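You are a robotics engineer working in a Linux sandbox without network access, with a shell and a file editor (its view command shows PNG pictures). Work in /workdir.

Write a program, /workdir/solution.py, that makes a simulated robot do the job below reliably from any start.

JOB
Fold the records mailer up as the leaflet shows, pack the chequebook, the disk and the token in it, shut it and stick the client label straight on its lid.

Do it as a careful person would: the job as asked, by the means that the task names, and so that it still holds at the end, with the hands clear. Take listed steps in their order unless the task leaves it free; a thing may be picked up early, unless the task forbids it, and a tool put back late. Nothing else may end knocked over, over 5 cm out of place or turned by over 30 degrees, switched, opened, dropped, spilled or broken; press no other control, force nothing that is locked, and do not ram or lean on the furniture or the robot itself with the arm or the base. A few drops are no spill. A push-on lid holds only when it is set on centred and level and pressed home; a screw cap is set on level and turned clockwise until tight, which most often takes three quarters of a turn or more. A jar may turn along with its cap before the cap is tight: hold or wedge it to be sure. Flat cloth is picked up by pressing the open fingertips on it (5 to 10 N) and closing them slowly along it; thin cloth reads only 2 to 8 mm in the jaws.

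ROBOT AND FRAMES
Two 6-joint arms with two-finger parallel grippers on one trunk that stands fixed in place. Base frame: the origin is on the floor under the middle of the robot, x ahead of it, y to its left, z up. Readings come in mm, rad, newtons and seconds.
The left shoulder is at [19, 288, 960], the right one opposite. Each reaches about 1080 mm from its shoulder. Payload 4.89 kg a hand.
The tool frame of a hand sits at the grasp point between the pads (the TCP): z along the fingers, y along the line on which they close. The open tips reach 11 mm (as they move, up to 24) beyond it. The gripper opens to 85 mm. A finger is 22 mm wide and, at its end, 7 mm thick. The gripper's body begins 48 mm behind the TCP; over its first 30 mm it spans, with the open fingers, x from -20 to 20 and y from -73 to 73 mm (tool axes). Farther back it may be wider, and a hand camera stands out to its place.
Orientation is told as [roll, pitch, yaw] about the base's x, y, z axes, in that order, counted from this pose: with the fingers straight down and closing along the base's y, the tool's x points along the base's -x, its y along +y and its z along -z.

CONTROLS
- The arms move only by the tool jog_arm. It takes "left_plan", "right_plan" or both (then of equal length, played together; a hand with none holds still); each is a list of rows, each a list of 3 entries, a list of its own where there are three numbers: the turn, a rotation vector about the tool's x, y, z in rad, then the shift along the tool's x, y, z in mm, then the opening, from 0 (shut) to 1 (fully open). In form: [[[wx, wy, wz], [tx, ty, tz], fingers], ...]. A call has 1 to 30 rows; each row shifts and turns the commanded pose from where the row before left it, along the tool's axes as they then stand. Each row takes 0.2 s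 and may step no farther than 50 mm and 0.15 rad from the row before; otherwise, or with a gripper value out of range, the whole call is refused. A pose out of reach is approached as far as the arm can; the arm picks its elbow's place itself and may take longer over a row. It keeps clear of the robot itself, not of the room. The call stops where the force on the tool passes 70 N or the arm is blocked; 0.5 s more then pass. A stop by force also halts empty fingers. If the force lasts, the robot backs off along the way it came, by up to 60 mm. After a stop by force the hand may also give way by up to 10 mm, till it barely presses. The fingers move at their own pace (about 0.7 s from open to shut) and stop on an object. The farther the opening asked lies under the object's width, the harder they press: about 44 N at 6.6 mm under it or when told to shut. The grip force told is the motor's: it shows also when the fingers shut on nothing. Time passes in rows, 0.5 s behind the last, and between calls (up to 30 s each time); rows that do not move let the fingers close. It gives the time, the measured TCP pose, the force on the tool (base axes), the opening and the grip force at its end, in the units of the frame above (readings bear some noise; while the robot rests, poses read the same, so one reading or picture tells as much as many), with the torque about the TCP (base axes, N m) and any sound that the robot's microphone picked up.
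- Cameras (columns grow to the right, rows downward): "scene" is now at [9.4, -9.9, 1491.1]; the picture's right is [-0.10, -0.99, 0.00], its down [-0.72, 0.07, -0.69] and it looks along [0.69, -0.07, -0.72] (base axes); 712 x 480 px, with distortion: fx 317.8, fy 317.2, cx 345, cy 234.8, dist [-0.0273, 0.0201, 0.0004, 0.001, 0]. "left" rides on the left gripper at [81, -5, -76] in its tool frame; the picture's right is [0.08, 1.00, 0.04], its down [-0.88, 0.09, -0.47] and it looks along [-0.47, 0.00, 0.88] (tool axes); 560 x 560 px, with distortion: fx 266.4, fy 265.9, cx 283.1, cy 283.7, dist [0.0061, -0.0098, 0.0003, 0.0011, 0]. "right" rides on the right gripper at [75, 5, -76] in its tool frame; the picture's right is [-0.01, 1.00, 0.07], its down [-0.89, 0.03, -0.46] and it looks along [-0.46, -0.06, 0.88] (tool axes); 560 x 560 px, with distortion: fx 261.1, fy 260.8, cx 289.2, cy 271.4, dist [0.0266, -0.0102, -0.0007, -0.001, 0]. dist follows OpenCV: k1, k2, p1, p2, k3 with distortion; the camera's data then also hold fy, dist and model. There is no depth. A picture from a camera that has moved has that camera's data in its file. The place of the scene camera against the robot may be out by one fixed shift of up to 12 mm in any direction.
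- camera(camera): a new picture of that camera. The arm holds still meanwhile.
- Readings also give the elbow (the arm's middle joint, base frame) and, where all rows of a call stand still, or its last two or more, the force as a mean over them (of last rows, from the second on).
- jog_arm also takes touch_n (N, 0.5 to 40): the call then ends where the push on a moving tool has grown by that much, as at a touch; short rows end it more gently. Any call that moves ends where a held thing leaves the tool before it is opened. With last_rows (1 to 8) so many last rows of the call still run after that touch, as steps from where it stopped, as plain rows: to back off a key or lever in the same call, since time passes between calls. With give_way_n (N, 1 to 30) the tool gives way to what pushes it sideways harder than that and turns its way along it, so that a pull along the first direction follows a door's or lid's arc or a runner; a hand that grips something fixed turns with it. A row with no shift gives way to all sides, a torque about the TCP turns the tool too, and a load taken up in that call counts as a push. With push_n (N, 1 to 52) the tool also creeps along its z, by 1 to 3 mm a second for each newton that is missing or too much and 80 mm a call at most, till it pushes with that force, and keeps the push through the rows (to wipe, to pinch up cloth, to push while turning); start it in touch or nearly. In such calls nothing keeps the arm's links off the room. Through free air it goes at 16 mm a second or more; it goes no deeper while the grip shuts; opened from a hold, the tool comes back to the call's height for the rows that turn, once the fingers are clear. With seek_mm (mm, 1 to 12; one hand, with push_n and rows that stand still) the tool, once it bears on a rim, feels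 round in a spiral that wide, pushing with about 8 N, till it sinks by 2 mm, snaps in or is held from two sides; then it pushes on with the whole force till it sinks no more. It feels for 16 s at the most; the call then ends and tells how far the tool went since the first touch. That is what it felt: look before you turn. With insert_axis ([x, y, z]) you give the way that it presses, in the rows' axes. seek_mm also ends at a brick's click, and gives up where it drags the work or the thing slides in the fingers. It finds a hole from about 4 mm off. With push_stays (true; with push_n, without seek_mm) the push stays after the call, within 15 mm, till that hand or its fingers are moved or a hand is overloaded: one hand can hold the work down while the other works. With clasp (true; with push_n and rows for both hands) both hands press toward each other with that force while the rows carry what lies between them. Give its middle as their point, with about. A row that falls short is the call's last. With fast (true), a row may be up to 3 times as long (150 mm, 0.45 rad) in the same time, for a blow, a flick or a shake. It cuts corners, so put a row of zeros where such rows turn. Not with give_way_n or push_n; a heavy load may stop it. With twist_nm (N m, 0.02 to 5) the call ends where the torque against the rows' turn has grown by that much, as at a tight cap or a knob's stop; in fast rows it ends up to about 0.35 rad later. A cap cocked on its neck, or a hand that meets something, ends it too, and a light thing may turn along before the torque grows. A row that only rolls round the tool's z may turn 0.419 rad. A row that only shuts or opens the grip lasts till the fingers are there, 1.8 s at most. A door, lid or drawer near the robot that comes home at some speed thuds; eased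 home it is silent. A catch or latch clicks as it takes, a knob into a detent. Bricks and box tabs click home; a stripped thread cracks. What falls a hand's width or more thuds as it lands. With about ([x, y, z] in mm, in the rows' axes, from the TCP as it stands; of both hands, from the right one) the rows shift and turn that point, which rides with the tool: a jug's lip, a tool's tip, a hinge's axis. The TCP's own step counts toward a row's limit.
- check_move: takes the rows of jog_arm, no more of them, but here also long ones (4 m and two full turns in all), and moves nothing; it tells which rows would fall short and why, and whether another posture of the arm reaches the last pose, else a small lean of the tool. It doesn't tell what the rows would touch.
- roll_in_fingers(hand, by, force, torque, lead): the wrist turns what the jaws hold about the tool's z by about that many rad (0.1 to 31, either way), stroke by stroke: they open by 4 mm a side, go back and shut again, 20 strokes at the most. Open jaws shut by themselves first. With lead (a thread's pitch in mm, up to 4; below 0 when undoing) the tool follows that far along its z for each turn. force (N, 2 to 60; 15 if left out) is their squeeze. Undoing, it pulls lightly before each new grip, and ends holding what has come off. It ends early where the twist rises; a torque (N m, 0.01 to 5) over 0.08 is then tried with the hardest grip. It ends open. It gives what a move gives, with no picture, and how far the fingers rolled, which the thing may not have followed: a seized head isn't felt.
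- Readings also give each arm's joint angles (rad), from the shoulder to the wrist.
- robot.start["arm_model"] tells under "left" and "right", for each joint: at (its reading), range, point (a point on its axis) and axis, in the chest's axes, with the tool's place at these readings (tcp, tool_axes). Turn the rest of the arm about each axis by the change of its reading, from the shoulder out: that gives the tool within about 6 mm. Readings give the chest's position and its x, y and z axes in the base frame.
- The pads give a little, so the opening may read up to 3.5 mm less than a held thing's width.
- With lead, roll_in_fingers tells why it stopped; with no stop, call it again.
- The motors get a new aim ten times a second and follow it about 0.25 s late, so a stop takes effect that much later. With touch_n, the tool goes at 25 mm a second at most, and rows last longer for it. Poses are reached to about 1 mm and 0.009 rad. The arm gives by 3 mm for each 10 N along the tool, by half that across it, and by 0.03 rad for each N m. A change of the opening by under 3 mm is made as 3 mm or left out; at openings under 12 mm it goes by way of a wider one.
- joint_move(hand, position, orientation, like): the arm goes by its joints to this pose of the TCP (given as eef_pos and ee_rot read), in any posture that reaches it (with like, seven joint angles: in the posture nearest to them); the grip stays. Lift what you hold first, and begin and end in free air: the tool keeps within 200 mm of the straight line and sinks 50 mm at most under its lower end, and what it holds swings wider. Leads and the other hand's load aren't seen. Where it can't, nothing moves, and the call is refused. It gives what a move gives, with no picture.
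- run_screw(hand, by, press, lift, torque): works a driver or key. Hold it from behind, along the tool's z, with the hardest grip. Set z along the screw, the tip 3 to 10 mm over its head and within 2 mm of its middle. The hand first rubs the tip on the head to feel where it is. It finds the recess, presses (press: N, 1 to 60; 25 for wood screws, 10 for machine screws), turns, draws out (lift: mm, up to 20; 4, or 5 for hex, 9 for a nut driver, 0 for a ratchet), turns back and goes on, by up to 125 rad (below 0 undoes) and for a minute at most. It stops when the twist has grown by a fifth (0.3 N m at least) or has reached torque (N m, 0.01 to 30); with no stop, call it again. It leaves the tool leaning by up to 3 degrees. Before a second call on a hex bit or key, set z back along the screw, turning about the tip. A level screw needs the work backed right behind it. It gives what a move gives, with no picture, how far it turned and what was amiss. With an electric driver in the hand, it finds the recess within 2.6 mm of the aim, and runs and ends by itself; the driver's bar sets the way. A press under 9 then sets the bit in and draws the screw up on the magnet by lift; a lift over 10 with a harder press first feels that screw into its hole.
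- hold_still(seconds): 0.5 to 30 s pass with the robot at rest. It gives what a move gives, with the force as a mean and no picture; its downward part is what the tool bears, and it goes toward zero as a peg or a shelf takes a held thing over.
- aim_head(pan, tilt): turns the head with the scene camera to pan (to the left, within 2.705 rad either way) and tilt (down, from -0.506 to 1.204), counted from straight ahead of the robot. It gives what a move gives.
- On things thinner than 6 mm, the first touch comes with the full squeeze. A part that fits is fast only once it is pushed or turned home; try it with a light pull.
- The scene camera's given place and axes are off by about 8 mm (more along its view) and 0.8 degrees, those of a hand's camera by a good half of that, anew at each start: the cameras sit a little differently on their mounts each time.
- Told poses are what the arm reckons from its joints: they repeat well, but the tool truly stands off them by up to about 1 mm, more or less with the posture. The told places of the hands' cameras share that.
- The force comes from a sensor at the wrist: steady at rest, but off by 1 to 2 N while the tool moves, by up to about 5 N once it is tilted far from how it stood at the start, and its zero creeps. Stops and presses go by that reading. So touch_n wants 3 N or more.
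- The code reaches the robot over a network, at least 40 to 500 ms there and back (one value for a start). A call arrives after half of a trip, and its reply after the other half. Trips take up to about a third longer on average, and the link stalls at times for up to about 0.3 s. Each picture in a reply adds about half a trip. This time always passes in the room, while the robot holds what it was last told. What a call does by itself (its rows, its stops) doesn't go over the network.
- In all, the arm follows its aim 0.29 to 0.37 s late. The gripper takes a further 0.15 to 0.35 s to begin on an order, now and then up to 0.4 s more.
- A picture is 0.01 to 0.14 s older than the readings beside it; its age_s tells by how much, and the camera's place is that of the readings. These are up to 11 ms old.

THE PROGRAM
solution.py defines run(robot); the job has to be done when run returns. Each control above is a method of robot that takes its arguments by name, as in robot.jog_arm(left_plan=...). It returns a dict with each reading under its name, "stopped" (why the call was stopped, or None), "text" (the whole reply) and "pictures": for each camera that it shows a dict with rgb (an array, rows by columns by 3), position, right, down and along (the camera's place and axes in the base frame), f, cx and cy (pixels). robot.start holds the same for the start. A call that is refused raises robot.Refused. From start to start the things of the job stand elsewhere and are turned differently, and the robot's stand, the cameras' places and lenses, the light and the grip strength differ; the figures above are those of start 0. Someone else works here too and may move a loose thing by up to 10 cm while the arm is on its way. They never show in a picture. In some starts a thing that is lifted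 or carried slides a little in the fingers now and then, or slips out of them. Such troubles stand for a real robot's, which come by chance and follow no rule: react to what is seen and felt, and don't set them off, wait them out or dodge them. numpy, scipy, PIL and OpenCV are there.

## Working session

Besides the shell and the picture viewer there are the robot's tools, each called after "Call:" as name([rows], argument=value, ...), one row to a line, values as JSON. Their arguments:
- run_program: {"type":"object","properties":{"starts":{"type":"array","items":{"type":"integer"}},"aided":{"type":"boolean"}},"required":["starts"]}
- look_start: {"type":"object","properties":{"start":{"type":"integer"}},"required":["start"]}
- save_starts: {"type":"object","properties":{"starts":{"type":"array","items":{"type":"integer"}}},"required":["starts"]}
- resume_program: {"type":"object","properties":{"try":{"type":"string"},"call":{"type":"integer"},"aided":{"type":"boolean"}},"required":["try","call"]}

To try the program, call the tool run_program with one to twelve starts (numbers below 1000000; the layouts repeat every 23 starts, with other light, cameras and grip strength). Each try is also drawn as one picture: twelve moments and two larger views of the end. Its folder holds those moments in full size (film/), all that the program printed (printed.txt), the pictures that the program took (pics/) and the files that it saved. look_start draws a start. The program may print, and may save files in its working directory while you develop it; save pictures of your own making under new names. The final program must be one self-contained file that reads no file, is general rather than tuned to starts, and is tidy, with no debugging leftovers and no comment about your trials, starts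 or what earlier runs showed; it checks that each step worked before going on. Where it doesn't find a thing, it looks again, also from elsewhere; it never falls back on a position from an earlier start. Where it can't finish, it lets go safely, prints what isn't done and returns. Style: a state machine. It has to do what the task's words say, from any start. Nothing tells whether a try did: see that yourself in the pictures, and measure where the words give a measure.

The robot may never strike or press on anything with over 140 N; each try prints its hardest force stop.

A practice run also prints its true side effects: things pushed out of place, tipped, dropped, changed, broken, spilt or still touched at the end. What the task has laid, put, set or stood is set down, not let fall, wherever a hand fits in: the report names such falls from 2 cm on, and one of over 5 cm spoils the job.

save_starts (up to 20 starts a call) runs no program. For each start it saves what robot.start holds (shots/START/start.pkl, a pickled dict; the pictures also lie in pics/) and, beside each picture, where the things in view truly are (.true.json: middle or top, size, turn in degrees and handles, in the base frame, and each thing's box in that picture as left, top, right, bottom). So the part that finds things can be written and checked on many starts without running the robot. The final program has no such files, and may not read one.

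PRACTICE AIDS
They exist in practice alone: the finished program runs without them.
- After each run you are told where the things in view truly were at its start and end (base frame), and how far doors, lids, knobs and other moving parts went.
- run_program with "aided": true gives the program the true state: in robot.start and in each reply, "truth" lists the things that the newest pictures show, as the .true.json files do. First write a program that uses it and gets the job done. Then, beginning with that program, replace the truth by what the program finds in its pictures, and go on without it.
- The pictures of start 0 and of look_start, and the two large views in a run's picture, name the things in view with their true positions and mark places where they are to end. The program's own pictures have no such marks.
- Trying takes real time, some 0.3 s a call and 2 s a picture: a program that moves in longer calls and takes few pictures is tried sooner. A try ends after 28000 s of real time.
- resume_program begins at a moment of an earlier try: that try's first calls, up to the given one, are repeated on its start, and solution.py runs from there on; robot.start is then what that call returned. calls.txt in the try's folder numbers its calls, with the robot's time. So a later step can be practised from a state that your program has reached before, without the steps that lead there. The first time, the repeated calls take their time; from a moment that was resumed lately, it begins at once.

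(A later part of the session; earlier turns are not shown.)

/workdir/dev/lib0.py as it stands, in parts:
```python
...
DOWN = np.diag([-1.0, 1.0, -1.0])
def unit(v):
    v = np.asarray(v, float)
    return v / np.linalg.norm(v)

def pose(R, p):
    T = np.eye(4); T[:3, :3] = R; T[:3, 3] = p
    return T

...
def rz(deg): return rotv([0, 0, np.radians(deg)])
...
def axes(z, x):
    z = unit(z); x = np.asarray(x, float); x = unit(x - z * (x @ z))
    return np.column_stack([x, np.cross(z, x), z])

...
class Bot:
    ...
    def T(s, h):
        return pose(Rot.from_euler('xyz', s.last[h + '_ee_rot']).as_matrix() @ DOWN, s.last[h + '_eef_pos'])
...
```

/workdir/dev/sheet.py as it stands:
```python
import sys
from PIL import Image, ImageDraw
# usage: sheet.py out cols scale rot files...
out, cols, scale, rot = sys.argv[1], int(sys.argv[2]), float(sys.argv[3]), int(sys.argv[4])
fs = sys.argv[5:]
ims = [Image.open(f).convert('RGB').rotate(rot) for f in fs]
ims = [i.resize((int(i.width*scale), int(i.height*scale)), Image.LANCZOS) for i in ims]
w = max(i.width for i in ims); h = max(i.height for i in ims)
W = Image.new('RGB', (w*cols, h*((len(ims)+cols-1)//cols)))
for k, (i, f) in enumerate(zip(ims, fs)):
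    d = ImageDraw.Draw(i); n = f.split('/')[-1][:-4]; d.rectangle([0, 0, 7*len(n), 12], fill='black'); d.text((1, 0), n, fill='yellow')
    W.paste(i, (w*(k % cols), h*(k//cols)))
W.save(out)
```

View /workdir/tmp/a.png

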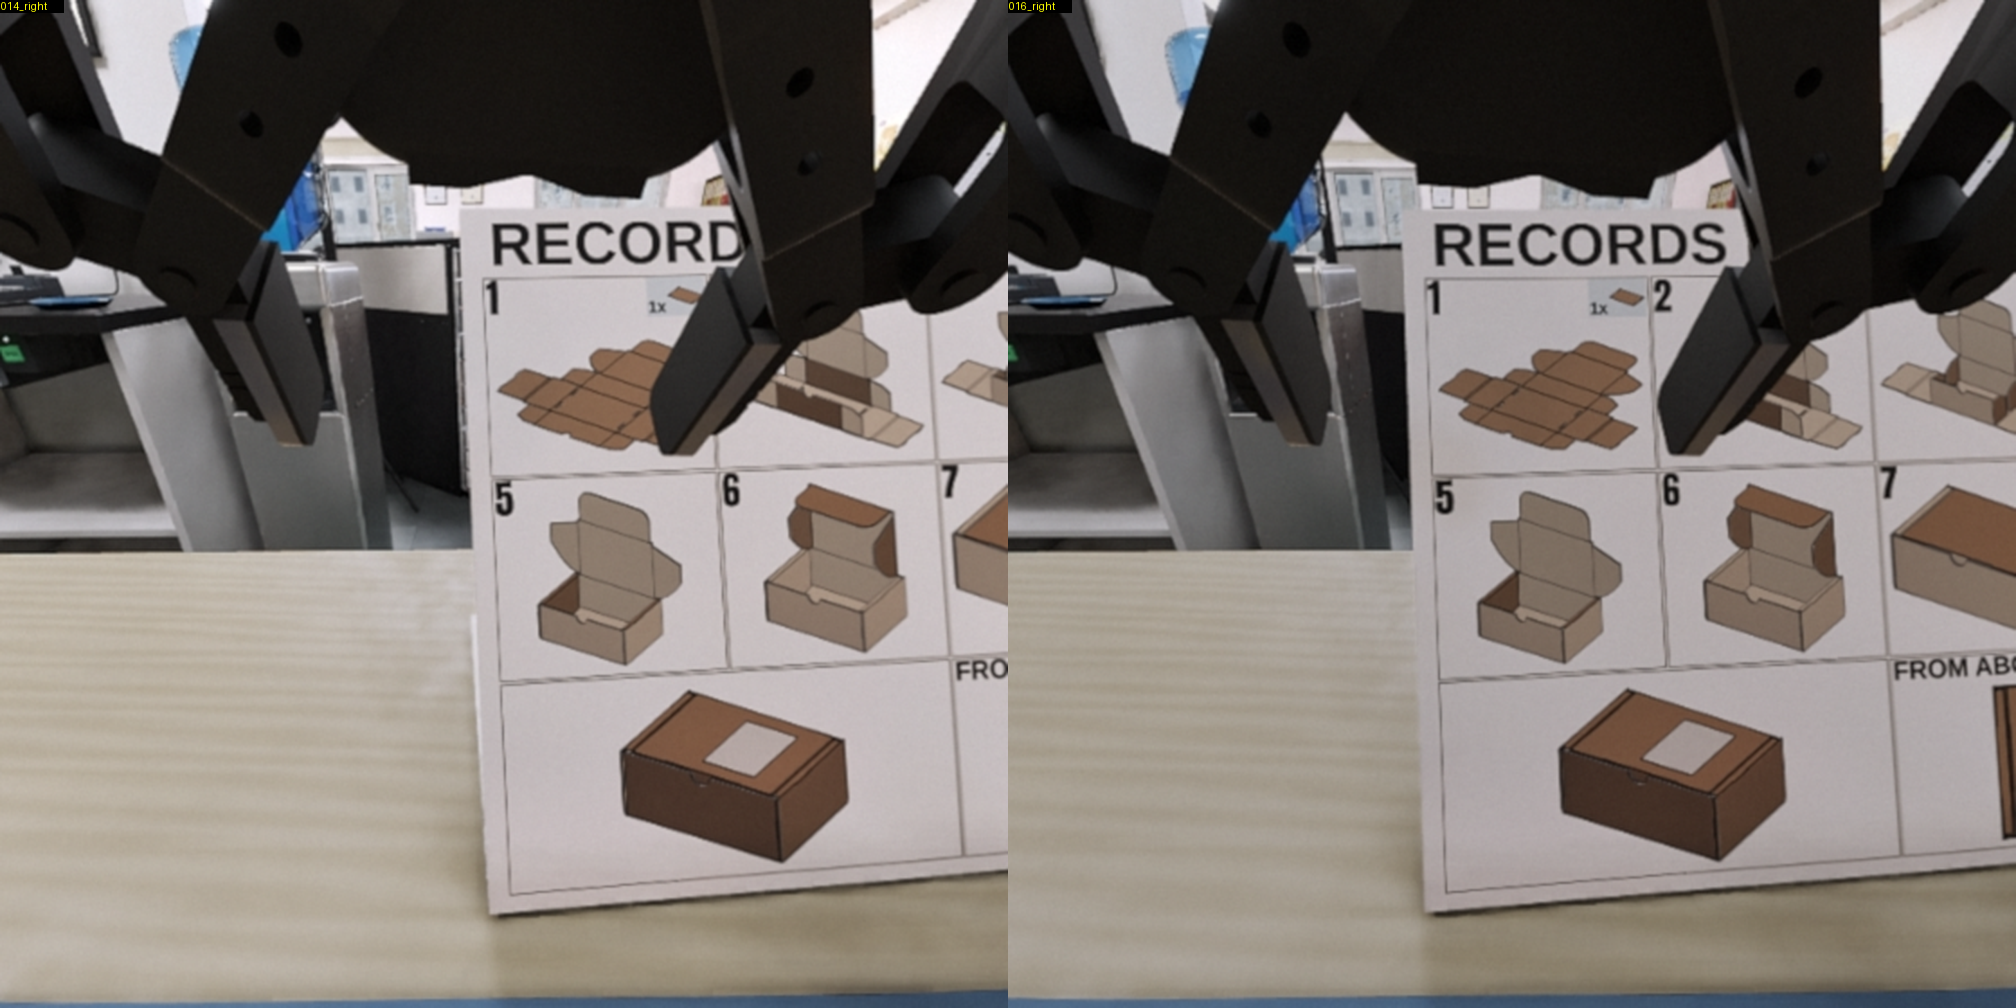

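View /workdir/tmp/b.png

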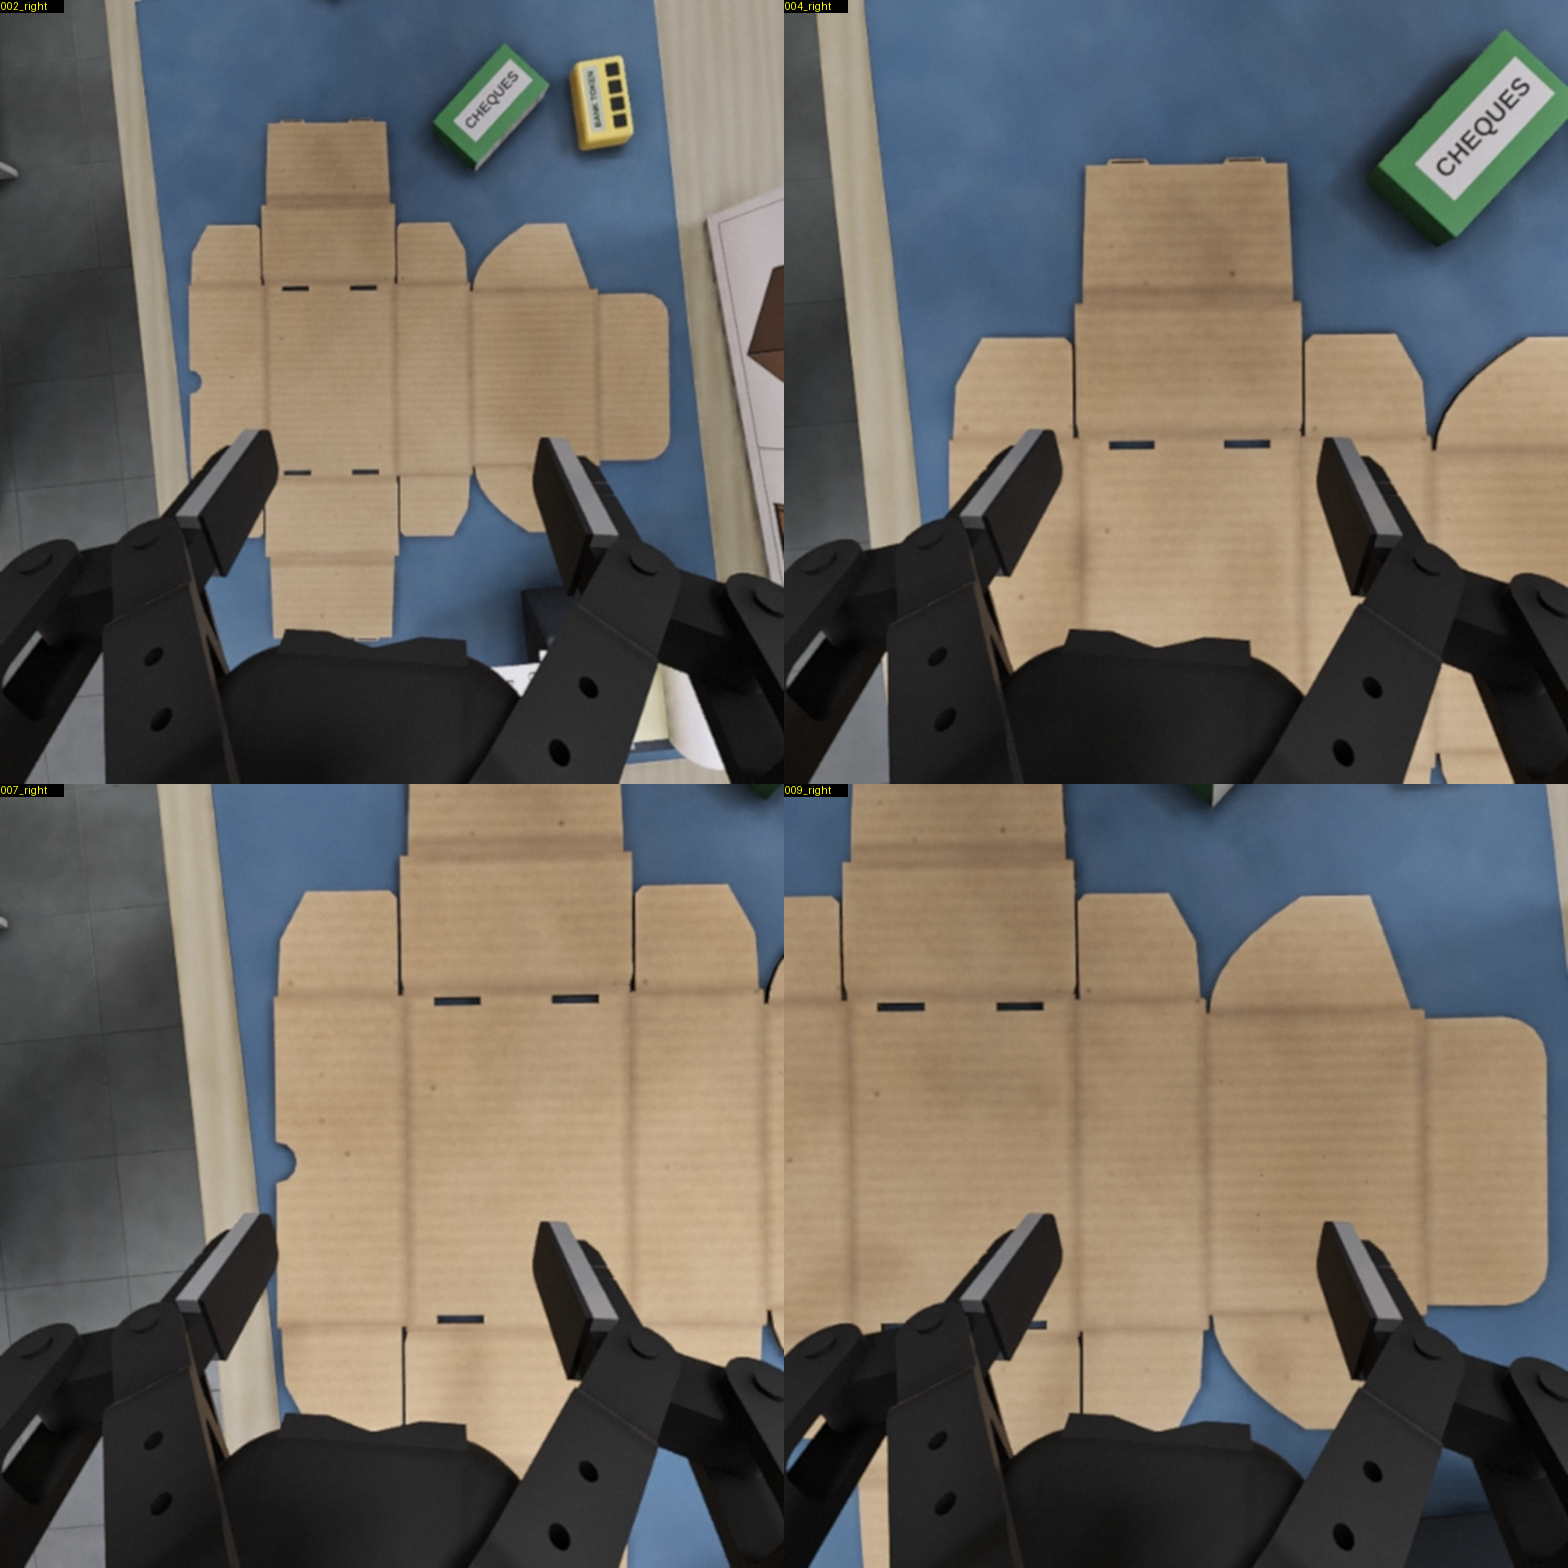

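```bash
cd /workdir && cat > dev/kin.py <<'EOF'
class Kin:
    """Forward and inverse kinematics of one arm from robot.start['arm_model']."""
    IDX = [0, 1, 3, 4, 5, 6]
    def __init__(s, model, chest):
        s.at = np.array(model['at'])[s.IDX]
        s.rng = np.array(model['range'])[s.IDX]
        s.pt = np.array(model['point'])[s.IDX] + chest
        s.ax = np.array([unit(a) for a in np.array(model['axis'])[s.IDX]])
        s.T0 = pose(Rot.from_matrix(np.array(model['tool_axes']).T).as_matrix(), np.array(model['tcp']) + chest)
        s.K = np.array([np.cross(np.eye(3), a) for a in s.ax])
    def fk(s, q):
        R = np.eye(3); t = np.zeros(3); pts = []; axs = []
        for i in range(6):
            pts.append(R @ s.pt[i] + t); axs.append(R @ s.ax[i])
            d = q[i] - s.at[i]; K = s.K[i]
            Ri = np.eye(3) + np.sin(d) * K + (1 - np.cos(d)) * K @ K
            t = R @ (s.pt[i] - Ri @ s.pt[i]) + t; R = R @ Ri
        return pose(R, t) @ s.T0, np.array(pts), np.array(axs)
    def ik(s, T, q, iters=60):
        q = np.array(q, float)
        for _ in range(iters):
            F, pts, axs = s.fk(q)
            e = np.r_[(T[:3, 3] - F[:3, 3]) / 300, Rot.from_matrix(T[:3, :3] @ F[:3, :3].T).as_rotvec()]
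            if np.abs(e).max() < 3e-4: break
            J = np.vstack([np.cross(axs, F[:3, 3] - pts).T / 300, axs.T])
            dq = np.linalg.solve(J.T @ J + 1e-3 * np.eye(6), J.T @ e)
            q = np.clip(q + dq * min(1, 0.3 / np.abs(dq).max()), s.rng[:, 0], s.rng[:, 1])
        return q, np.abs(e).max() < 2e-3
EOF
cat > tmp/t.py <<'EOF'
exec(open('dev/lib0.py').read()); exec(open('dev/kin.py').read())
import pickle
s=pickle.load(open('shots/0/start.pkl','rb'))
np.set_printoptions(precision=3)
for h in ['left','right']:
    k=Kin(s['arm_model'][h],np.array(s['chest position']))
    F,p,a=k.fk(np.zeros(6)); print(F,p,a)
F,p,a=k.fk([-0.108, 1.169, 0.18, 1.004, 1.218, 0.646]); print(F, Rot.from_euler('xyz',[0.063, 0.485, -0.801]).as_matrix()@DOWN)
EOF
python3 tmp/t.py; P=runs/004_start0/pics; python3 dev/sheet.py tmp/a.png 2 1.4 180 $P/012_right.png $P/019_right.png $P/021_right.png $P/022_left.png
```

```text
[[  -1.      -0.       0.     160.07 ]
 [  -0.      -0.      -1.      43.89 ]
 [   0.      -1.       0.    1777.196]
 [   0.       0.       0.       1.   ]] [[  60.     420.     960.2  ]
 [  59.951  282.029  960.2  ]
 [  60.007  413.007 1385.209]
 [  59.991  413.042 1777.175]
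 [  60.023  285.982 1777.175]
 [ 160.047  185.99  1777.19 ]] [[ 0.  0. -1.]
 [ 0.  1.  0.]
 [ 0.  1.  0.]
 [-0. -1. -0.]
 [ 1. -0. -0.]
 [-0.  1. -0.]]
[[  -1.      -0.       0.     160.086]
 [   0.      -0.       1.     -43.887]
 [  -0.       1.       0.    1777.119]
 [   0.       0.       0.       1.   ]] [[  60.    -420.     960.2  ]
 [  59.978 -282.013  960.2  ]
 [  60.016 -412.978 1385.189]
 [  59.98  -412.975 1777.122]
 [  60.058 -285.977 1777.122]
 [ 160.023 -185.988 1777.158]] [[ 0.  0.  1.]
 [ 0.  1.  0.]
 [ 0.  1. -0.]
 [-0. -1.  0.]
 [-1.  0. -0.]
 [ 0.  1.  0.]]
[[  -0.616    0.737   -0.278  869.638]
 [   0.635    0.674    0.378 -288.942]
 [   0.466    0.056   -0.883  964.966]
 [   0.       0.       0.       1.   ]] [[-0.616  0.737 -0.279]
 [ 0.635  0.674  0.378]
 [ 0.466  0.056 -0.883]]
```

View /workdir/tmp/a.png

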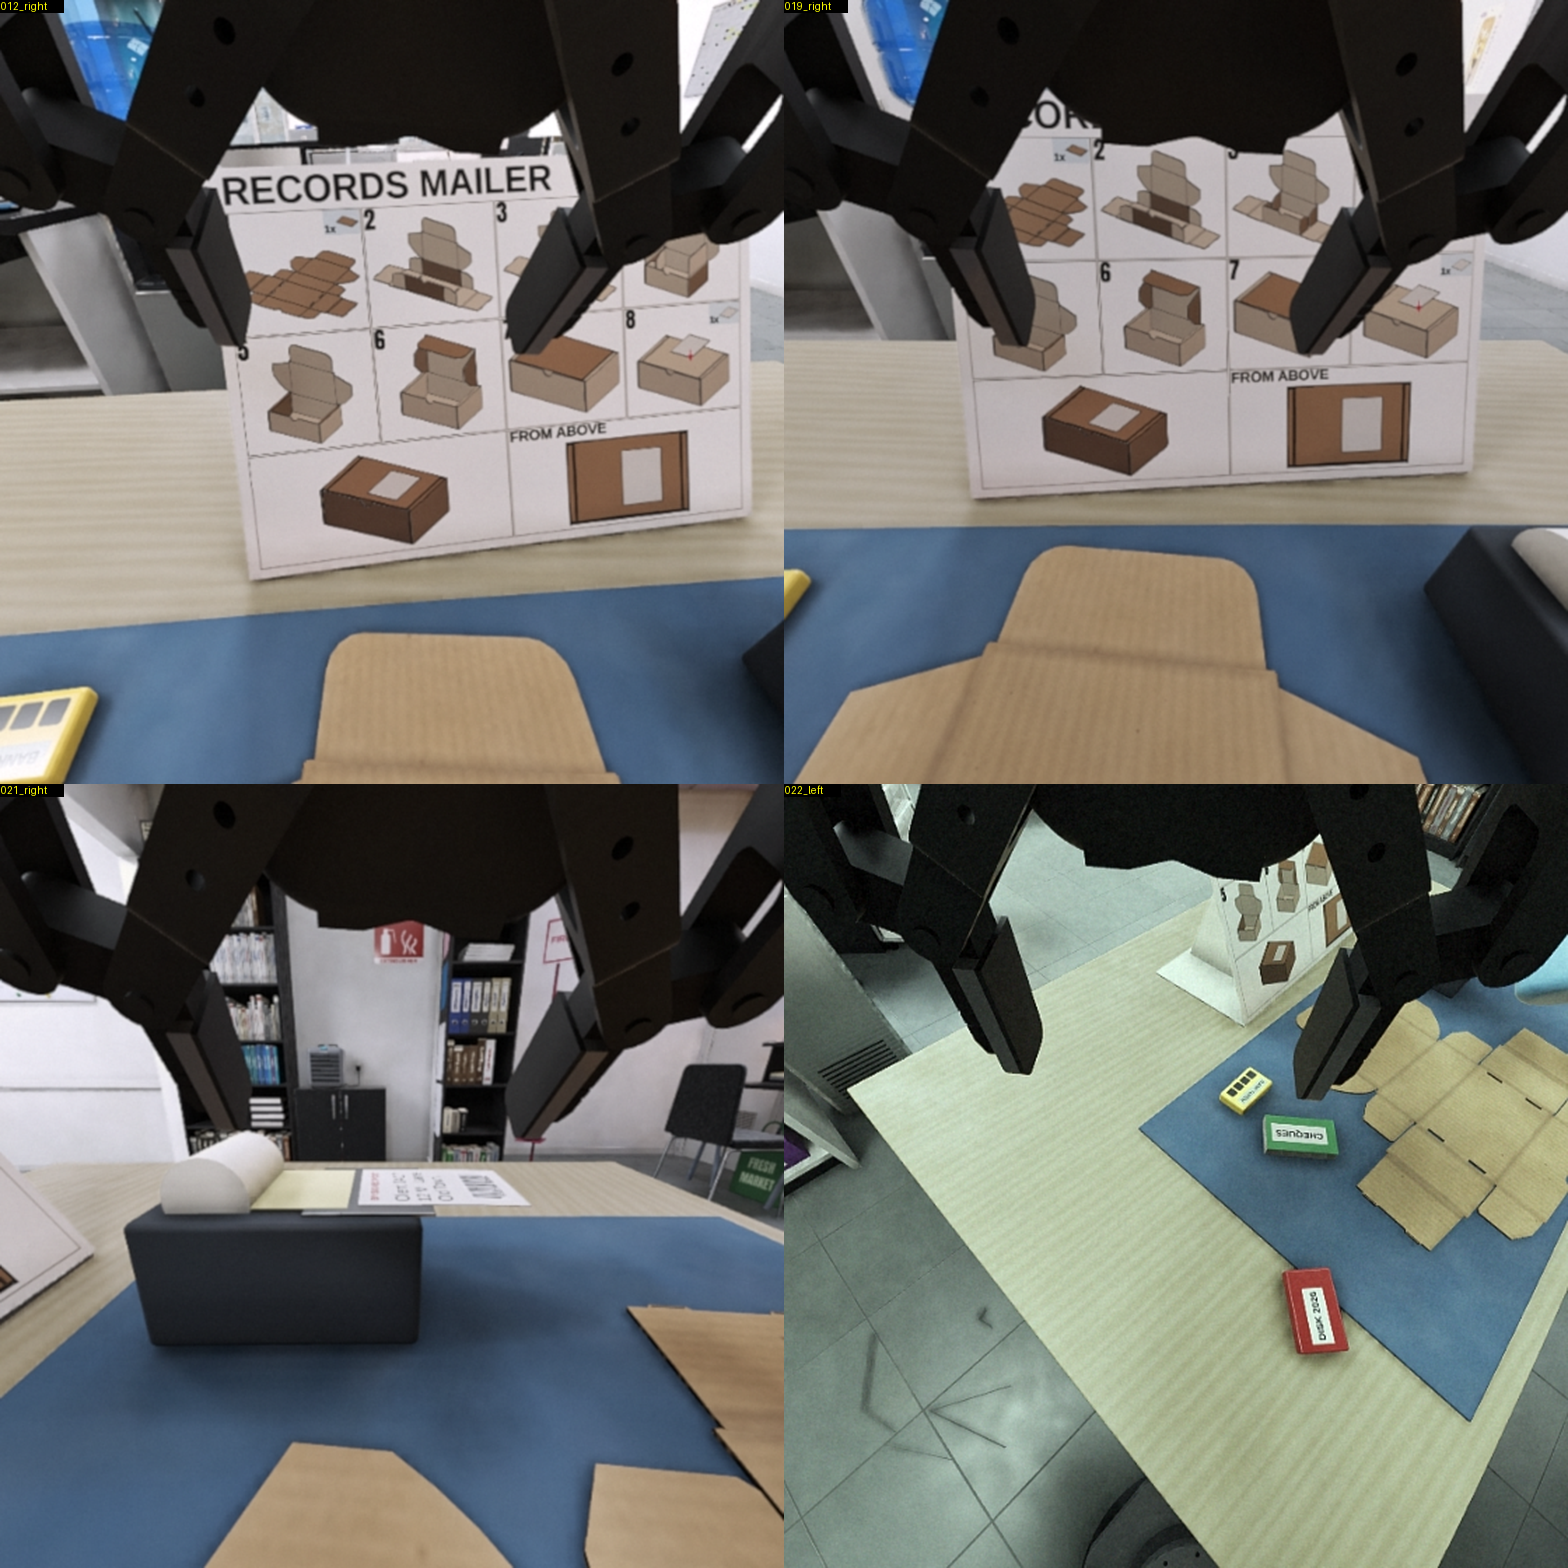

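```bash
cd /workdir && cat >> dev/lib0.py <<'EOF'
    def path(s, h, Ts, g=None, mm=45, rad=0.14, start=None, **kw):
        if g is not None: s.grip[h] = g
        rows = []; A = s.T(h) if start is None else start
        for B in Ts:
            rows += s.rows(A, B, s.grip[h], mm, rad); A = B
        for i in range(0, len(rows), 30):
            s.last = s.r.jog_arm(**{h + '_plan': rows[i:i + 30]}, **kw)
            if s.last['stopped']: break
        return s.last
    def rel(s, h, d, n=1, still=0, **kw):
        t = s.T(h)[:3, :3].T @ np.array(d, float) / n
        s.last = s.r.jog_arm(**{h + '_plan': [[[0, 0, 0], t.tolist(), s.grip[h]]] * n + [[[0, 0, 0], [0, 0, 0], s.grip[h]]] * still}, **kw)
        return s.last

SHORT = {'front wall': 'F', 'back wall': 'B', 'lid': 'Lid', 'tuck flap': 'Tk', 'left lid wing': 'LW', 'right lid wing': 'RW',
         'left front ear': 'LFe', 'right front ear': 'RFe', 'left back ear': 'LBe', 'right back ear': 'RBe',
         'left outer wall': 'LO', 'left wall top': 'LT', 'left inner wall': 'LI', 'right outer wall': 'RO', 'right wall top': 'RT', 'right inner wall': 'RI'}
def angles(r):
    d = {t['name']: t for t in r.get('truth', [])}
    m = d.get('records mailer')
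    o = '' if m is None else f"M{m['centre']} y{m['yaw']} t{m['tilt']} "
    return o + ' '.join(f"{v}={d['records mailer ' + k]['now']:.0f}" for k, v in SHORT.items() if 'records mailer ' + k in d)
STD = ('time_s', 'left_', 'right_', 'chest', 'head', 'left joints', 'right joints')
def extra(r):
    return [l for l in r['text'].split('\n') if not l.startswith(STD)]
EOF
cat > dev/e2.py <<'EOF'
def run(robot):
    b = Bot(robot)
    M = pose(rz(-36), [778, -176, 735]); Mi = np.linalg.inv(M)
    P = lambda *p: (M @ np.r_[p, 1])[:3]
    V = lambda *v: M[:3, :3] @ np.array(v, float)
    def tip(p, z, x, off=(0, 0, 24)):
        R = axes(V(*z), V(*x)); return pose(R, P(*p) - R @ np.array(off, float))
    def log(tag, h):
        r = b.last
        print(f"{r['time_s']:.1f}", tag, h, (Mi @ b.T(h) @ [0, 0, 24, 1])[:3], 'F', Mi[:3, :3] @ r[h + '_contact_force'], 'gap', r[h + '_finger_gap'], r['stopped'], extra(r), angles(r))
    zl = unit([0.5, -0.35, -1])
    b.path('left', [tip((-50, 40, 120), zl, (-1, 0, 0)), tip((-50, 40, 15), zl, (-1, 0, 0))], g=0); log('above', 'left')
    b.rel('left', [0, 0, -20], 10, touch_n=4); log('touch', 'left')
    b.rel('left', [0, 0, 0], 3); log('still', 'left')
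    b.rel('left', [0, 0, -2], 1, 3); log('2 more', 'left')
    b.rel('left', [0, 0, 0], 3); log('still', 'left')
    b.rel('left', [0, 0, 0], 10, push_n=15, push_stays=True); log('push', 'left')
    b.path('right', [tip((40, -147, 120), (0, 0, -1), (0, -1, 0)), tip((40, -147, 12), (0, 0, -1), (0, -1, 0))], g=0); log('above', 'right'); log('', 'left')
    robot.camera(camera='right')
    b.rel('right', [0, 0, -20], 20, touch_n=3); log('touch', 'right')
    b.rel('right', [0, 0, 0], 3); log('still', 'right')
    for i in range(4):
        b.rel('right', [0, 0, 0.5], 1, 3); log('up .5', 'right')
        if b.last['right_contact_force'][2] < 1: break
    b.rel('right', V(0, 15, 0), 15, touch_n=4); log('edge', 'right')
    b.rel('right', [0, 0, 0], 3); log('still', 'right')
    robot.camera(camera='right')
    a0 = 0; r0 = 68
    for a in (5, 10, 20, 30, 40, 50):
        r1 = r0 - 0.15
        d = V(0, -r1 * np.cos(np.radians(a)) + r0 * np.cos(np.radians(a0)), r1 * np.sin(np.radians(a)) - r0 * np.sin(np.radians(a0)))
        b.rel('right', d, 4, 3); log(f'arc {a}', 'right'); a0 = a; r0 = r1
    robot.camera(camera='right'); robot.camera(camera='left'); robot.camera(camera='scene')
    b.rel('right', V(0, -40, 0), 4, 3); log('away', 'right')
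    b.last = robot.hold_still(seconds=5); log('wait', 'right')
    print(angles(robot.camera(camera='right')))
EOF
cat dev/lib0.py dev/e2.py > solution.py
```

```text
(no output)
```

Call:
run_program(starts=[12], aided=true)

```text
start 12: the program ran to its end; ended at 56 s after 26 calls; force stops 0; side effects: records is still touched; picture: runs/005_start12/film.png
truly, at the start (base frame, mm): records mailer middle [778.0, -176.0, 736.0], turned -36.0 degrees; chequebook middle [682.0, 89.0, 743.0], turned -70.0 degrees; records mailer inside top [780.0, -173.0, 738.0], turned -36.0 degrees; disk middle [529.0, 32.0, 743.0], turned -143.0 degrees; token middle [751.0, 164.0, 743.0], turned 28.0 degrees; client label middle [1051.0, -231.0, 805.0], turned -42.0 degrees; records mailer front wall middle [723.0, -251.0, 736.0], turned to 0.0 degrees (shut 90.0, open 0.0); records mailer left front ear middle [632.0, -183.0, 736.0], turned to -0.0 degrees (shut 90.0, open 0.0); records mailer right front ear middle [816.0, -317.0, 736.0], turned to -0.0 degrees (shut 90.0, open 0.0); records mailer left outer wall middle [677.0, -102.0, 736.0], turned to 0.0 degrees (shut 90.0, open 0.0); records mailer right outer wall middle [879.0, -250.0, 736.0], turned to 0.0 degrees (shut 90.0, open 0.0); records mailer left wall top middle [646.0, -80.0, 736.0], turned to -0.0 degrees (shut 90.0, open 0.0); records mailer right wall top middle [910.0, -272.0, 736.0], turned to -0.0 degrees (shut 90.0, open 0.0); records mailer left inner wall middle [616.0, -58.0, 736.0], turned to -0.0 degrees (shut 90.0, open 0.0); records mailer back wall middle [833.0, -100.0, 736.0], turned to -0.0 degrees (shut 90.0, open 0.0); blue desk pad middle [838.0, -101.0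, 733.0], turned -42.0 degrees
truly, at the end (base frame, mm): records mailer middle [780.0, -177.0, 736.0], turned -36.0 degrees; chequebook middle [683.0, 88.0, 743.0], turned -69.0 degrees; records mailer inside top [782.0, -174.0, 738.0], turned -36.0 degrees; disk middle [529.0, 31.0, 743.0], turned -143.0 degrees; token middle [751.0, 163.0, 743.0], turned 28.0 degrees; client label middle [1052.0, -231.0, 805.0], turned -42.0 degrees; records mailer left back ear middle [741.0, -36.0, 736.0], turned to 0.0 degrees (shut 90.0, open 0.0); records mailer back wall middle [835.0, -101.0, 736.0], turned to 0.0 degrees (shut 90.0, open 0.0); records mailer left outer wall middle [678.0, -104.0, 736.0], turned to 0.0 degrees (shut 90.0, open 0.0); blue desk pad middle [839.0, -102.0, 733.0], turned -42.0 degrees; records mailer front wall middle [726.0, -253.0, 737.0], turned to 0.2 degrees (shut 90.0, open 0.0); records mailer left wall top middle [647.0, -82.0, 736.0], turned to -0.0 degrees (shut 90.0, open 0.0); records mailer right front ear middle [819.0, -319.0, 737.0], turned to 0.0 degrees (shut 90.0, open 0.0); records mailer left lid wing middle [803.0, 35.0, 736.0], turned to 0.0 degrees (shut 90.0, open 0.0); records mailer left inner wall middle [617.0, -60.0, 736.0], turned to -0.0 degrees (shut 90.0, open 0.0); records mailer left front ear middle [634.0, -186.0, 737.0], turned to 0.0 degrees (shut 90.0, open 0.0)
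truly, parts that move: records mailer front wall turns from 90 (shut) to 0 (open) degrees: 0 at the start, 0 to 0.2 on the way, 0.2 at the end; records mailer left front ear turns from 90 (shut) to 0 (open) degrees: -0 at the start, -0 to -0 on the way, 0 at the end; records mailer right front ear turns from 90 (shut) to 0 (open) degrees: -0 at the start, -0 to -0 on the way, 0 at the end; records mailer left outer wall turns from 90 (shut) to 0 (open) degrees: 0 at the start, 0 to 0 on the way, 0 at the end; records mailer right outer wall turns from 90 (shut) to 0 (open) degrees: 0 at the start, 0 to 0 on the way, 0 at the end; records mailer left wall top turns from 90 (shut) to 0 (open) degrees: -0 at the start, -0 to -0 on the way, -0 at the end; records mailer right wall top turns from 90 (shut) to 0 (open) degrees: -0 at the start, -0 to -0 on the way, -0 at the end; records mailer left inner wall turns from 90 (shut) to 0 (open) degrees: -0 at the start, -0 to -0 on the way, -0 at the end
orce on the tool changed by as much as was asked; the commanded pose now lies on the row's line, as far along as the tool got"] M[779.0, -177.0, 736.0] y-36.0 t0 F=0 B=0 LW=0 LFe=0 RFe=0 LBe=0 LO=0 LT=-0 LI=-0
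22.7 still right [  40.1 -146.9   -0.1] F [ 0.1 -0.3  0.5] gap 0.0 None [] M[779.0, -177.0, 736.0] y-36.0 t0 F=0 B=0 LW=0 LFe=0 RFe=0 LBe=0 LO=0 LT=-0 LI=-0
24.5 up .5 right [  40.1 -146.9   -0.2] F [-0.  -0.3  0.5] gap 0.0 None [] M[779.0, -177.0, 736.0] y-36.0 t0 F=0 B=0 LW=0 LFe=0 RFe=0 LBe=0 LO=0 LT=-0 LI=-0
27.8 edge right [  40.4 -138.6    0.3] F [-0.3  0.  -0.1] gap 0.0 stopped in row 12 (right hand): the force on the tool changed by as much as was asked; the commanded pose now lies on the row's line, as far along as the tool got ["stopped in row 12 (right hand): the force on the tool changed by as much as was asked; the commanded pose now lies on the row's line, as far along as the tool got"] M[779.0, -177.0, 736.0] y-36.0 t0 F=0 B=0 LW=0 LFe=0 RFe=0 LBe=0 LO=0 LT=-0 LI=-0
29.5 still right [  40.5 -138.8    0.3] F [-0.1 -0.1  0. ] gap 0.0 None [] M[779.0, -177.0, 736.0] y-36.0 t0 F=0 B=0 LW=0 LFe=0 RFe=0 LBe=0 LO=0 LT=-0 LI=-0
32.5 arc 5 right [  40.4 -138.5    6.5] F [ 0.  -0.2 -0.3] gap 0.0 None [] M[780.0, -177.0, 736.0] y-36.0 t0 F=0 B=0 LW=0 LFe=0 RFe=0 LBe=0 LO=0 LT=-0 LI=-0
35.0 arc 10 right [  40.3 -137.1   12.1] F [-0.3 -0.3 -0.2] gap 0.0 None [] M[780.0, -177.0, 736.0] y-36.0 t0 F=0 B=0 LW=0 LFe=0 RFe=0 LBe=0 LO=0 LT=-0 LI=-0
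37.4 arc 20 right [  40.  -134.1   23.7] F [ 0.1 -0.1  0. ] gap 0.0 None [] M[780.0, -177.0, 736.0] y-36.0 t0 F=0 B=0 LW=0 LFe=0 RFe=0 LBe=0 LO=0 LT=-0 LI=-0
39.8 arc 30 right [  40.4 -129.1   34.1] F [-0.4 -0.2 -0.4] gap 0.0 None [] M[780.0, -177.0, 736.0] y-36.0 t0 F=0 B=0 LW=0 LFe=0 RFe=0 LBe=0 LO=0 LT=-0 LI=-0
42.3 arc 40 right [  40.3 -122.4   43.3] F [ 0.1 -0.3 -0.2] gap 0.0 None [] M[780.0, -177.0, 736.0] y-36.0 t0 F=0 B=0 LW=0 LFe=0 RFe=0 LBe=0 LO=0 LT=-0 LI=-0
44.7 arc 50 right [  40.1 -114.4   51.6] F [-0.1 -0.4 -0.2] gap 0.0 None [] M[780.0, -177.0, 736.0] y-36.0 t0 F=0 B=0 LW=0 LFe=0 RFe=0 LBe=0 LO=0 LT=-0 LI=-0
48.8 away right [  39.9 -153.8   51.7] F [-0.1  0.2 -0.1] gap 0.0 None [] M[780.0, -177.0, 736.0] y-36.0 t0 F=0 B=0 LW=0 LFe=0 RFe=0 LBe=0 LO=0 LT=-0 LI=-0
54.8 wait right [  39.9 -153.8   51.7] F [-0.2  0.2  0.1] gap 0.0 None [] M[780.0, -177.0, 736.0] y-36.0 t0 F=0 B=0 LW=0 LFe=0 RFe=0 LBe=0 LO=0 LT=-0 LI=-0
M[780.0, -177.0, 736.0] y-36.0 t0 F=0 B=0 LW=0 LFe=0 RFe=0 LBe=0 LO=0 LT=-0 LI=-0
```

```bash
cd /workdir; head -9 runs/005_start12/printed.txt; P=runs/005_start12/pics; ls $P; python3 dev/sheet.py tmp/a.png 3 1 0 $(ls $P/*.png | grep -v 000_)
```

```text
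3.1 above left [-50.6  40.2  14.7] F [-0.4 -0.1  1.3] gap 0.0 None [] M[778.0, -176.0, 736.0] y-36.0 t0 F=0 B=-0 Lid=-0 LW=0 LFe=-0 LBe=0 LO=0 LT=-0 LI=-0
5.3 touch left [-50.7  40.1   8.3] F [-0.3 -0.7  3.3] gap 0.0 stopped in row 6 (left hand): the force on the tool changed by as much as was asked; the commanded pose now lies on the row's line, as far along as the tool got ["stopped in row 6 (left hand): the force on the tool changed by as much as was asked; the commanded pose now lies on the row's line, as far along as the tool got"] M[778.0, -176.0, 736.0] y-36.0 t0 F=-0 B=0 Lid=-0 LW=0 LFe=-0 LBe=0 LO=0 LT=-0 LI=-0
7.0 still left [-50.7  40.2   8.3] F [ 0.1 -0.7  3.3] gap 0.0 None [] M[778.0, -176.0, 736.0] y-36.0 t0 F=-0 B=0 Lid=-0 LW=0 LFe=-0 LBe=0 LO=0 LT=-0 LI=0
8.8 2 more left [-50.7  40.2   7.8] F [-0.5 -0.9  5.3] gap 0.0 None [] M[778.0, -176.0, 736.0] y-36.0 t0 F=-0 B=0 Lid=0 LW=0 LFe=-0 LBe=0 LO=0 LT=0 LI=0
10.4 still left [-50.7  40.2   7.8] F [-0.3 -0.7  5.5] gap 0.0 None [] M[778.0, -176.0, 736.0] y-36.0 t0 F=-0 B=0 Lid=0 LW=0 LFe=-0 LBe=0 LO=0 LT=0 LI=0
13.5 push left [-49.8  40.1   7.4] F [-6.4  2.5 12.6] gap 0.0 None [] M[778.0, -176.0, 736.0] y-36.0 t0 F=0 B=0 Lid=-0 LW=0 LFe=0 LBe=0 LO=0 LT=-0 LI=-0
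16.6 above right [  40.  -146.9   12. ] F [ 0.1 -0.2  0.2] gap 0.0 None [] M[779.0, -177.0, 736.0] y-36.0 t0 F=0 B=0 LW=0 LFe=0 RFe=0 LBe=0 LO=0 LT=-0 LI=-0
16.6  left [-49.6  40.1   7.4] F [-6.9  1.9 13.2] gap 0.0 None [] M[779.0, -177.0, 736.0] y-36.0 t0 F=0 B=0 LW=0 LFe=0 RFe=0 LBe=0 LO=0 LT=-0 LI=-0
21.0 touch right [  40.  -146.9   -0.3] F [ 0.2 -0.2  0.8] gap 0.0 stopped in row 15 (right hand): the force on the tool changed by as much as was asked; the commanded pose now lies on the row's line, as far along as the tool got ["stopped in row 15 (right hand): the force on the tool changed by as much as was asked; the commanded pose now lies on the row's line, as far along as the tool got"] M[779.0, -177.0, 736.0] y-36.0 t0 F=0 B=0 LW=0 LFe=0 RFe=0 LBe=0 LO=0 LT=-0 LI=-0
000_left.json
000_left.png
000_right.json
000_right.png
000_scene.json
000_scene.png
011_right.json
011_right.png
019_right.json
019_right.png
028_right.json
028_right.png
029_left.json
029_left.png
030_scene.json
030_scene.png
034_right.json
034_right.png
```

View /workdir/tmp/a.png

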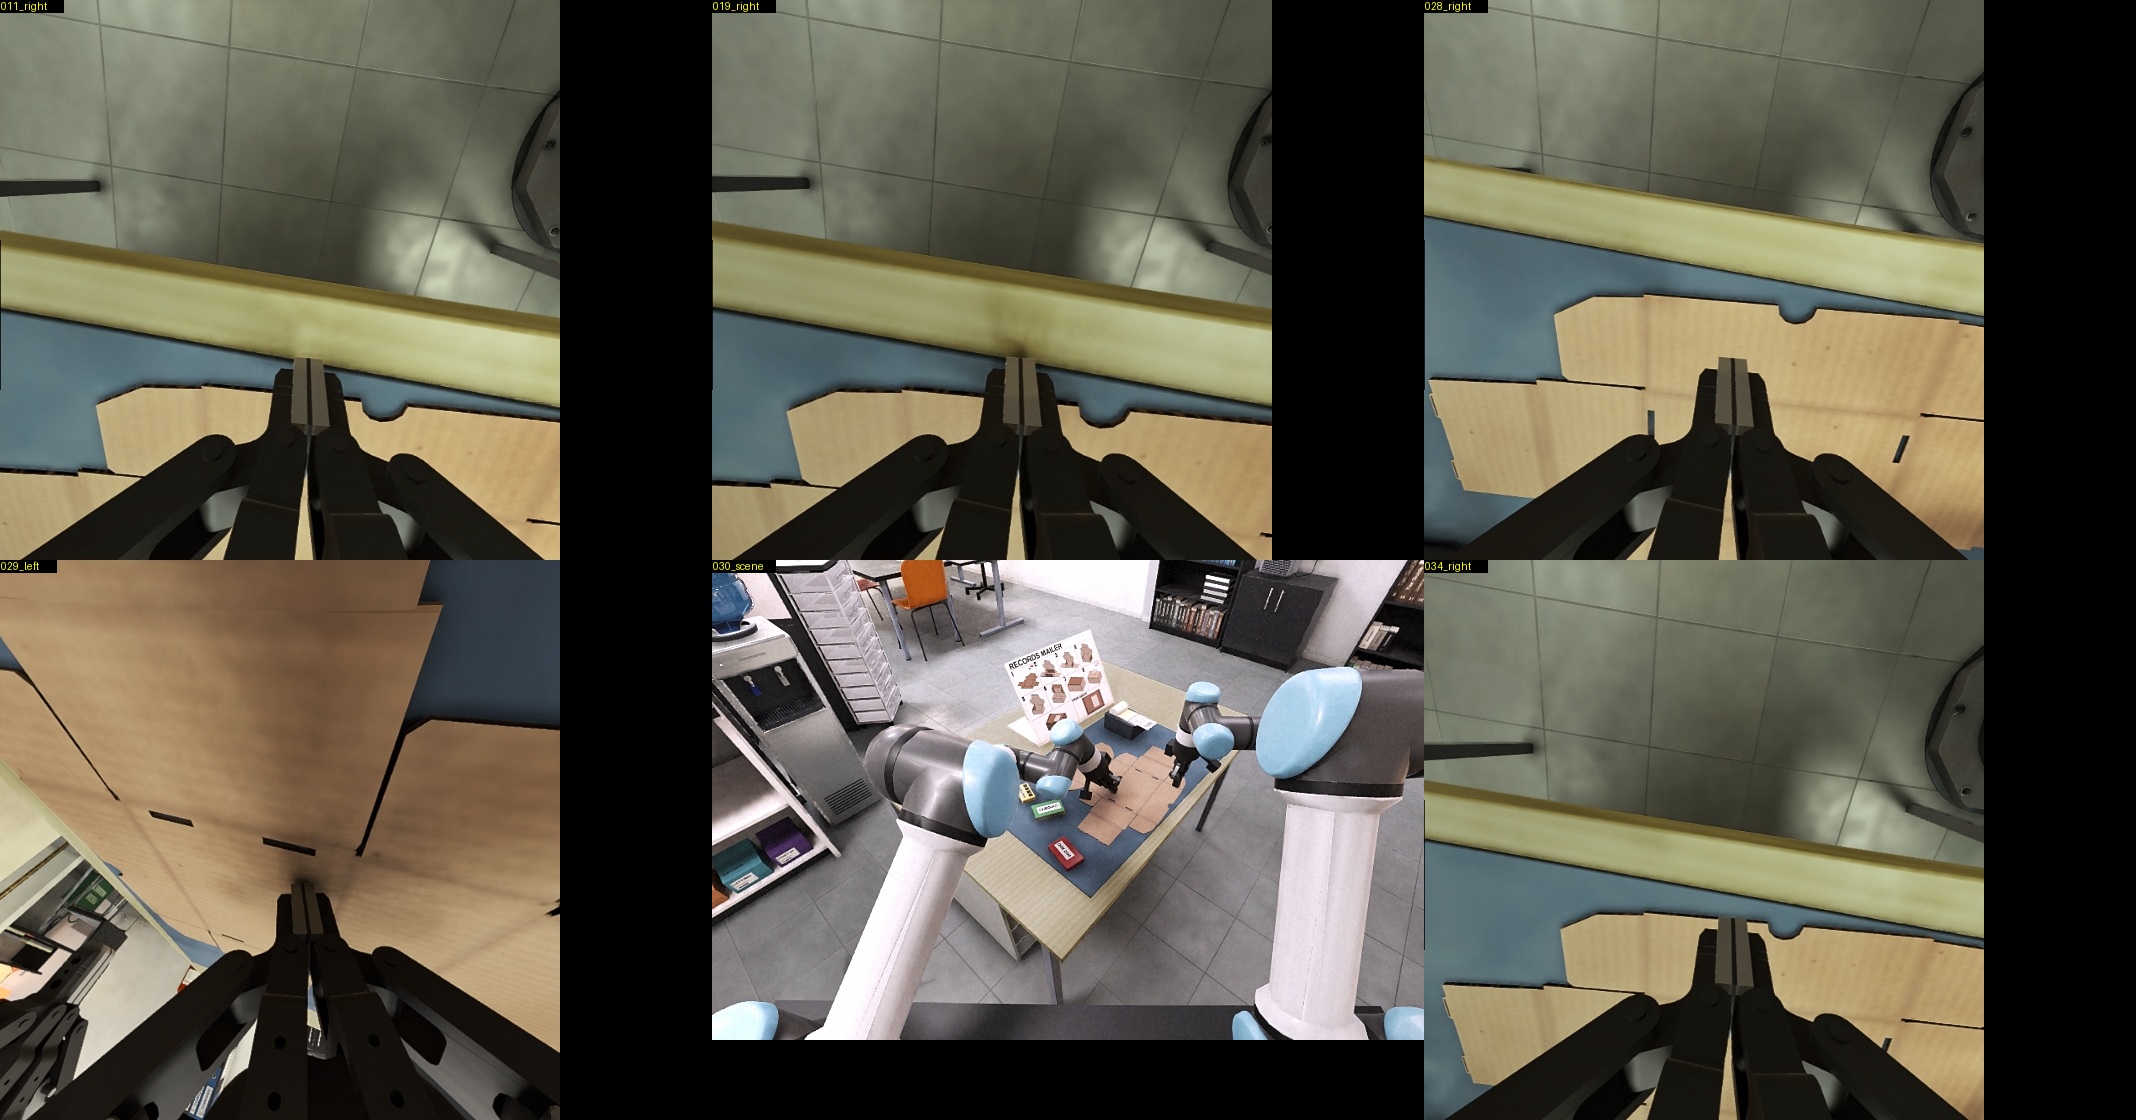

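```bash
cd /workdir && cat runs/005_start12/calls.txt | head -16; sed -i "s/return \[l for l in r\['text'\].split('\\\\n') if not l.startswith(STD)\]/return [l for l in r['text'].split('\\\\n') if not l.startswith(STD + ('stopped',))]/" dev/lib0.py; tail -2 dev/lib0.py
cat > dev/e3.py <<'EOF'
def run(robot):
    b = Bot(robot)
    M = pose(rz(-36), [778, -176, 735]); Mi = np.linalg.inv(M)
    P = lambda *p: (M @ np.r_[p, 1])[:3]
    V = lambda *v: M[:3, :3] @ np.array(v, float)
    def log(tag, h):
        r = b.last
        print(f"{r['time_s']:.1f}", tag, h, (Mi @ b.T(h) @ [0, 0, 24, 1])[:3], 'F', Mi[:3, :3] @ r[h + '_contact_force'], (r['stopped'] or '')[:20], extra(r), angles(r)[:60])
    b.grip = dict(left=0, right=0)
    b.rel('right', V(0, 1.2, 0), 2, 3); log('pre', 'right')
    a0 = 0; r0 = 68
    for a in (2, 5, 10, 20, 30, 40, 50):
        r1 = r0 - 0.15
        d = V(0, -r1 * np.cos(np.radians(a)) + r0 * np.cos(np.radians(a0)), r1 * np.sin(np.radians(a)) - r0 * np.sin(np.radians(a0)))
        b.rel('right', d, 4, 3); log(f'arc {a}', 'right'); a0 = a; r0 = r1
    robot.camera(camera='right')
    for i in range(6):
        b.rel('right', V(0, -5, 0), 2, 3); log('away', 'right')
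    for i in range(3):
        b.last = robot.hold_still(seconds=10); log('wait', 'right')
    print(angles(robot.camera(camera='right')))
EOF
cat dev/lib0.py dev/e3.py > solution.py
```

```text
1 3.1 s jog_arm
2 5.3 s jog_arm
3 7.0 s jog_arm
4 8.8 s jog_arm
5 10.4 s jog_arm
6 13.5 s jog_arm
7 16.6 s jog_arm
8 17.0 s camera
9 21.0 s jog_arm
10 22.7 s jog_arm
11 24.5 s jog_arm
12 27.8 s jog_arm
13 29.5 s jog_arm
14 29.9 s camera
15 32.5 s jog_arm
16 35.0 s jog_arm
def extra(r):
    return [l for l in r['text'].split('\n') if not l.startswith(STD + ('stopped',))]
```

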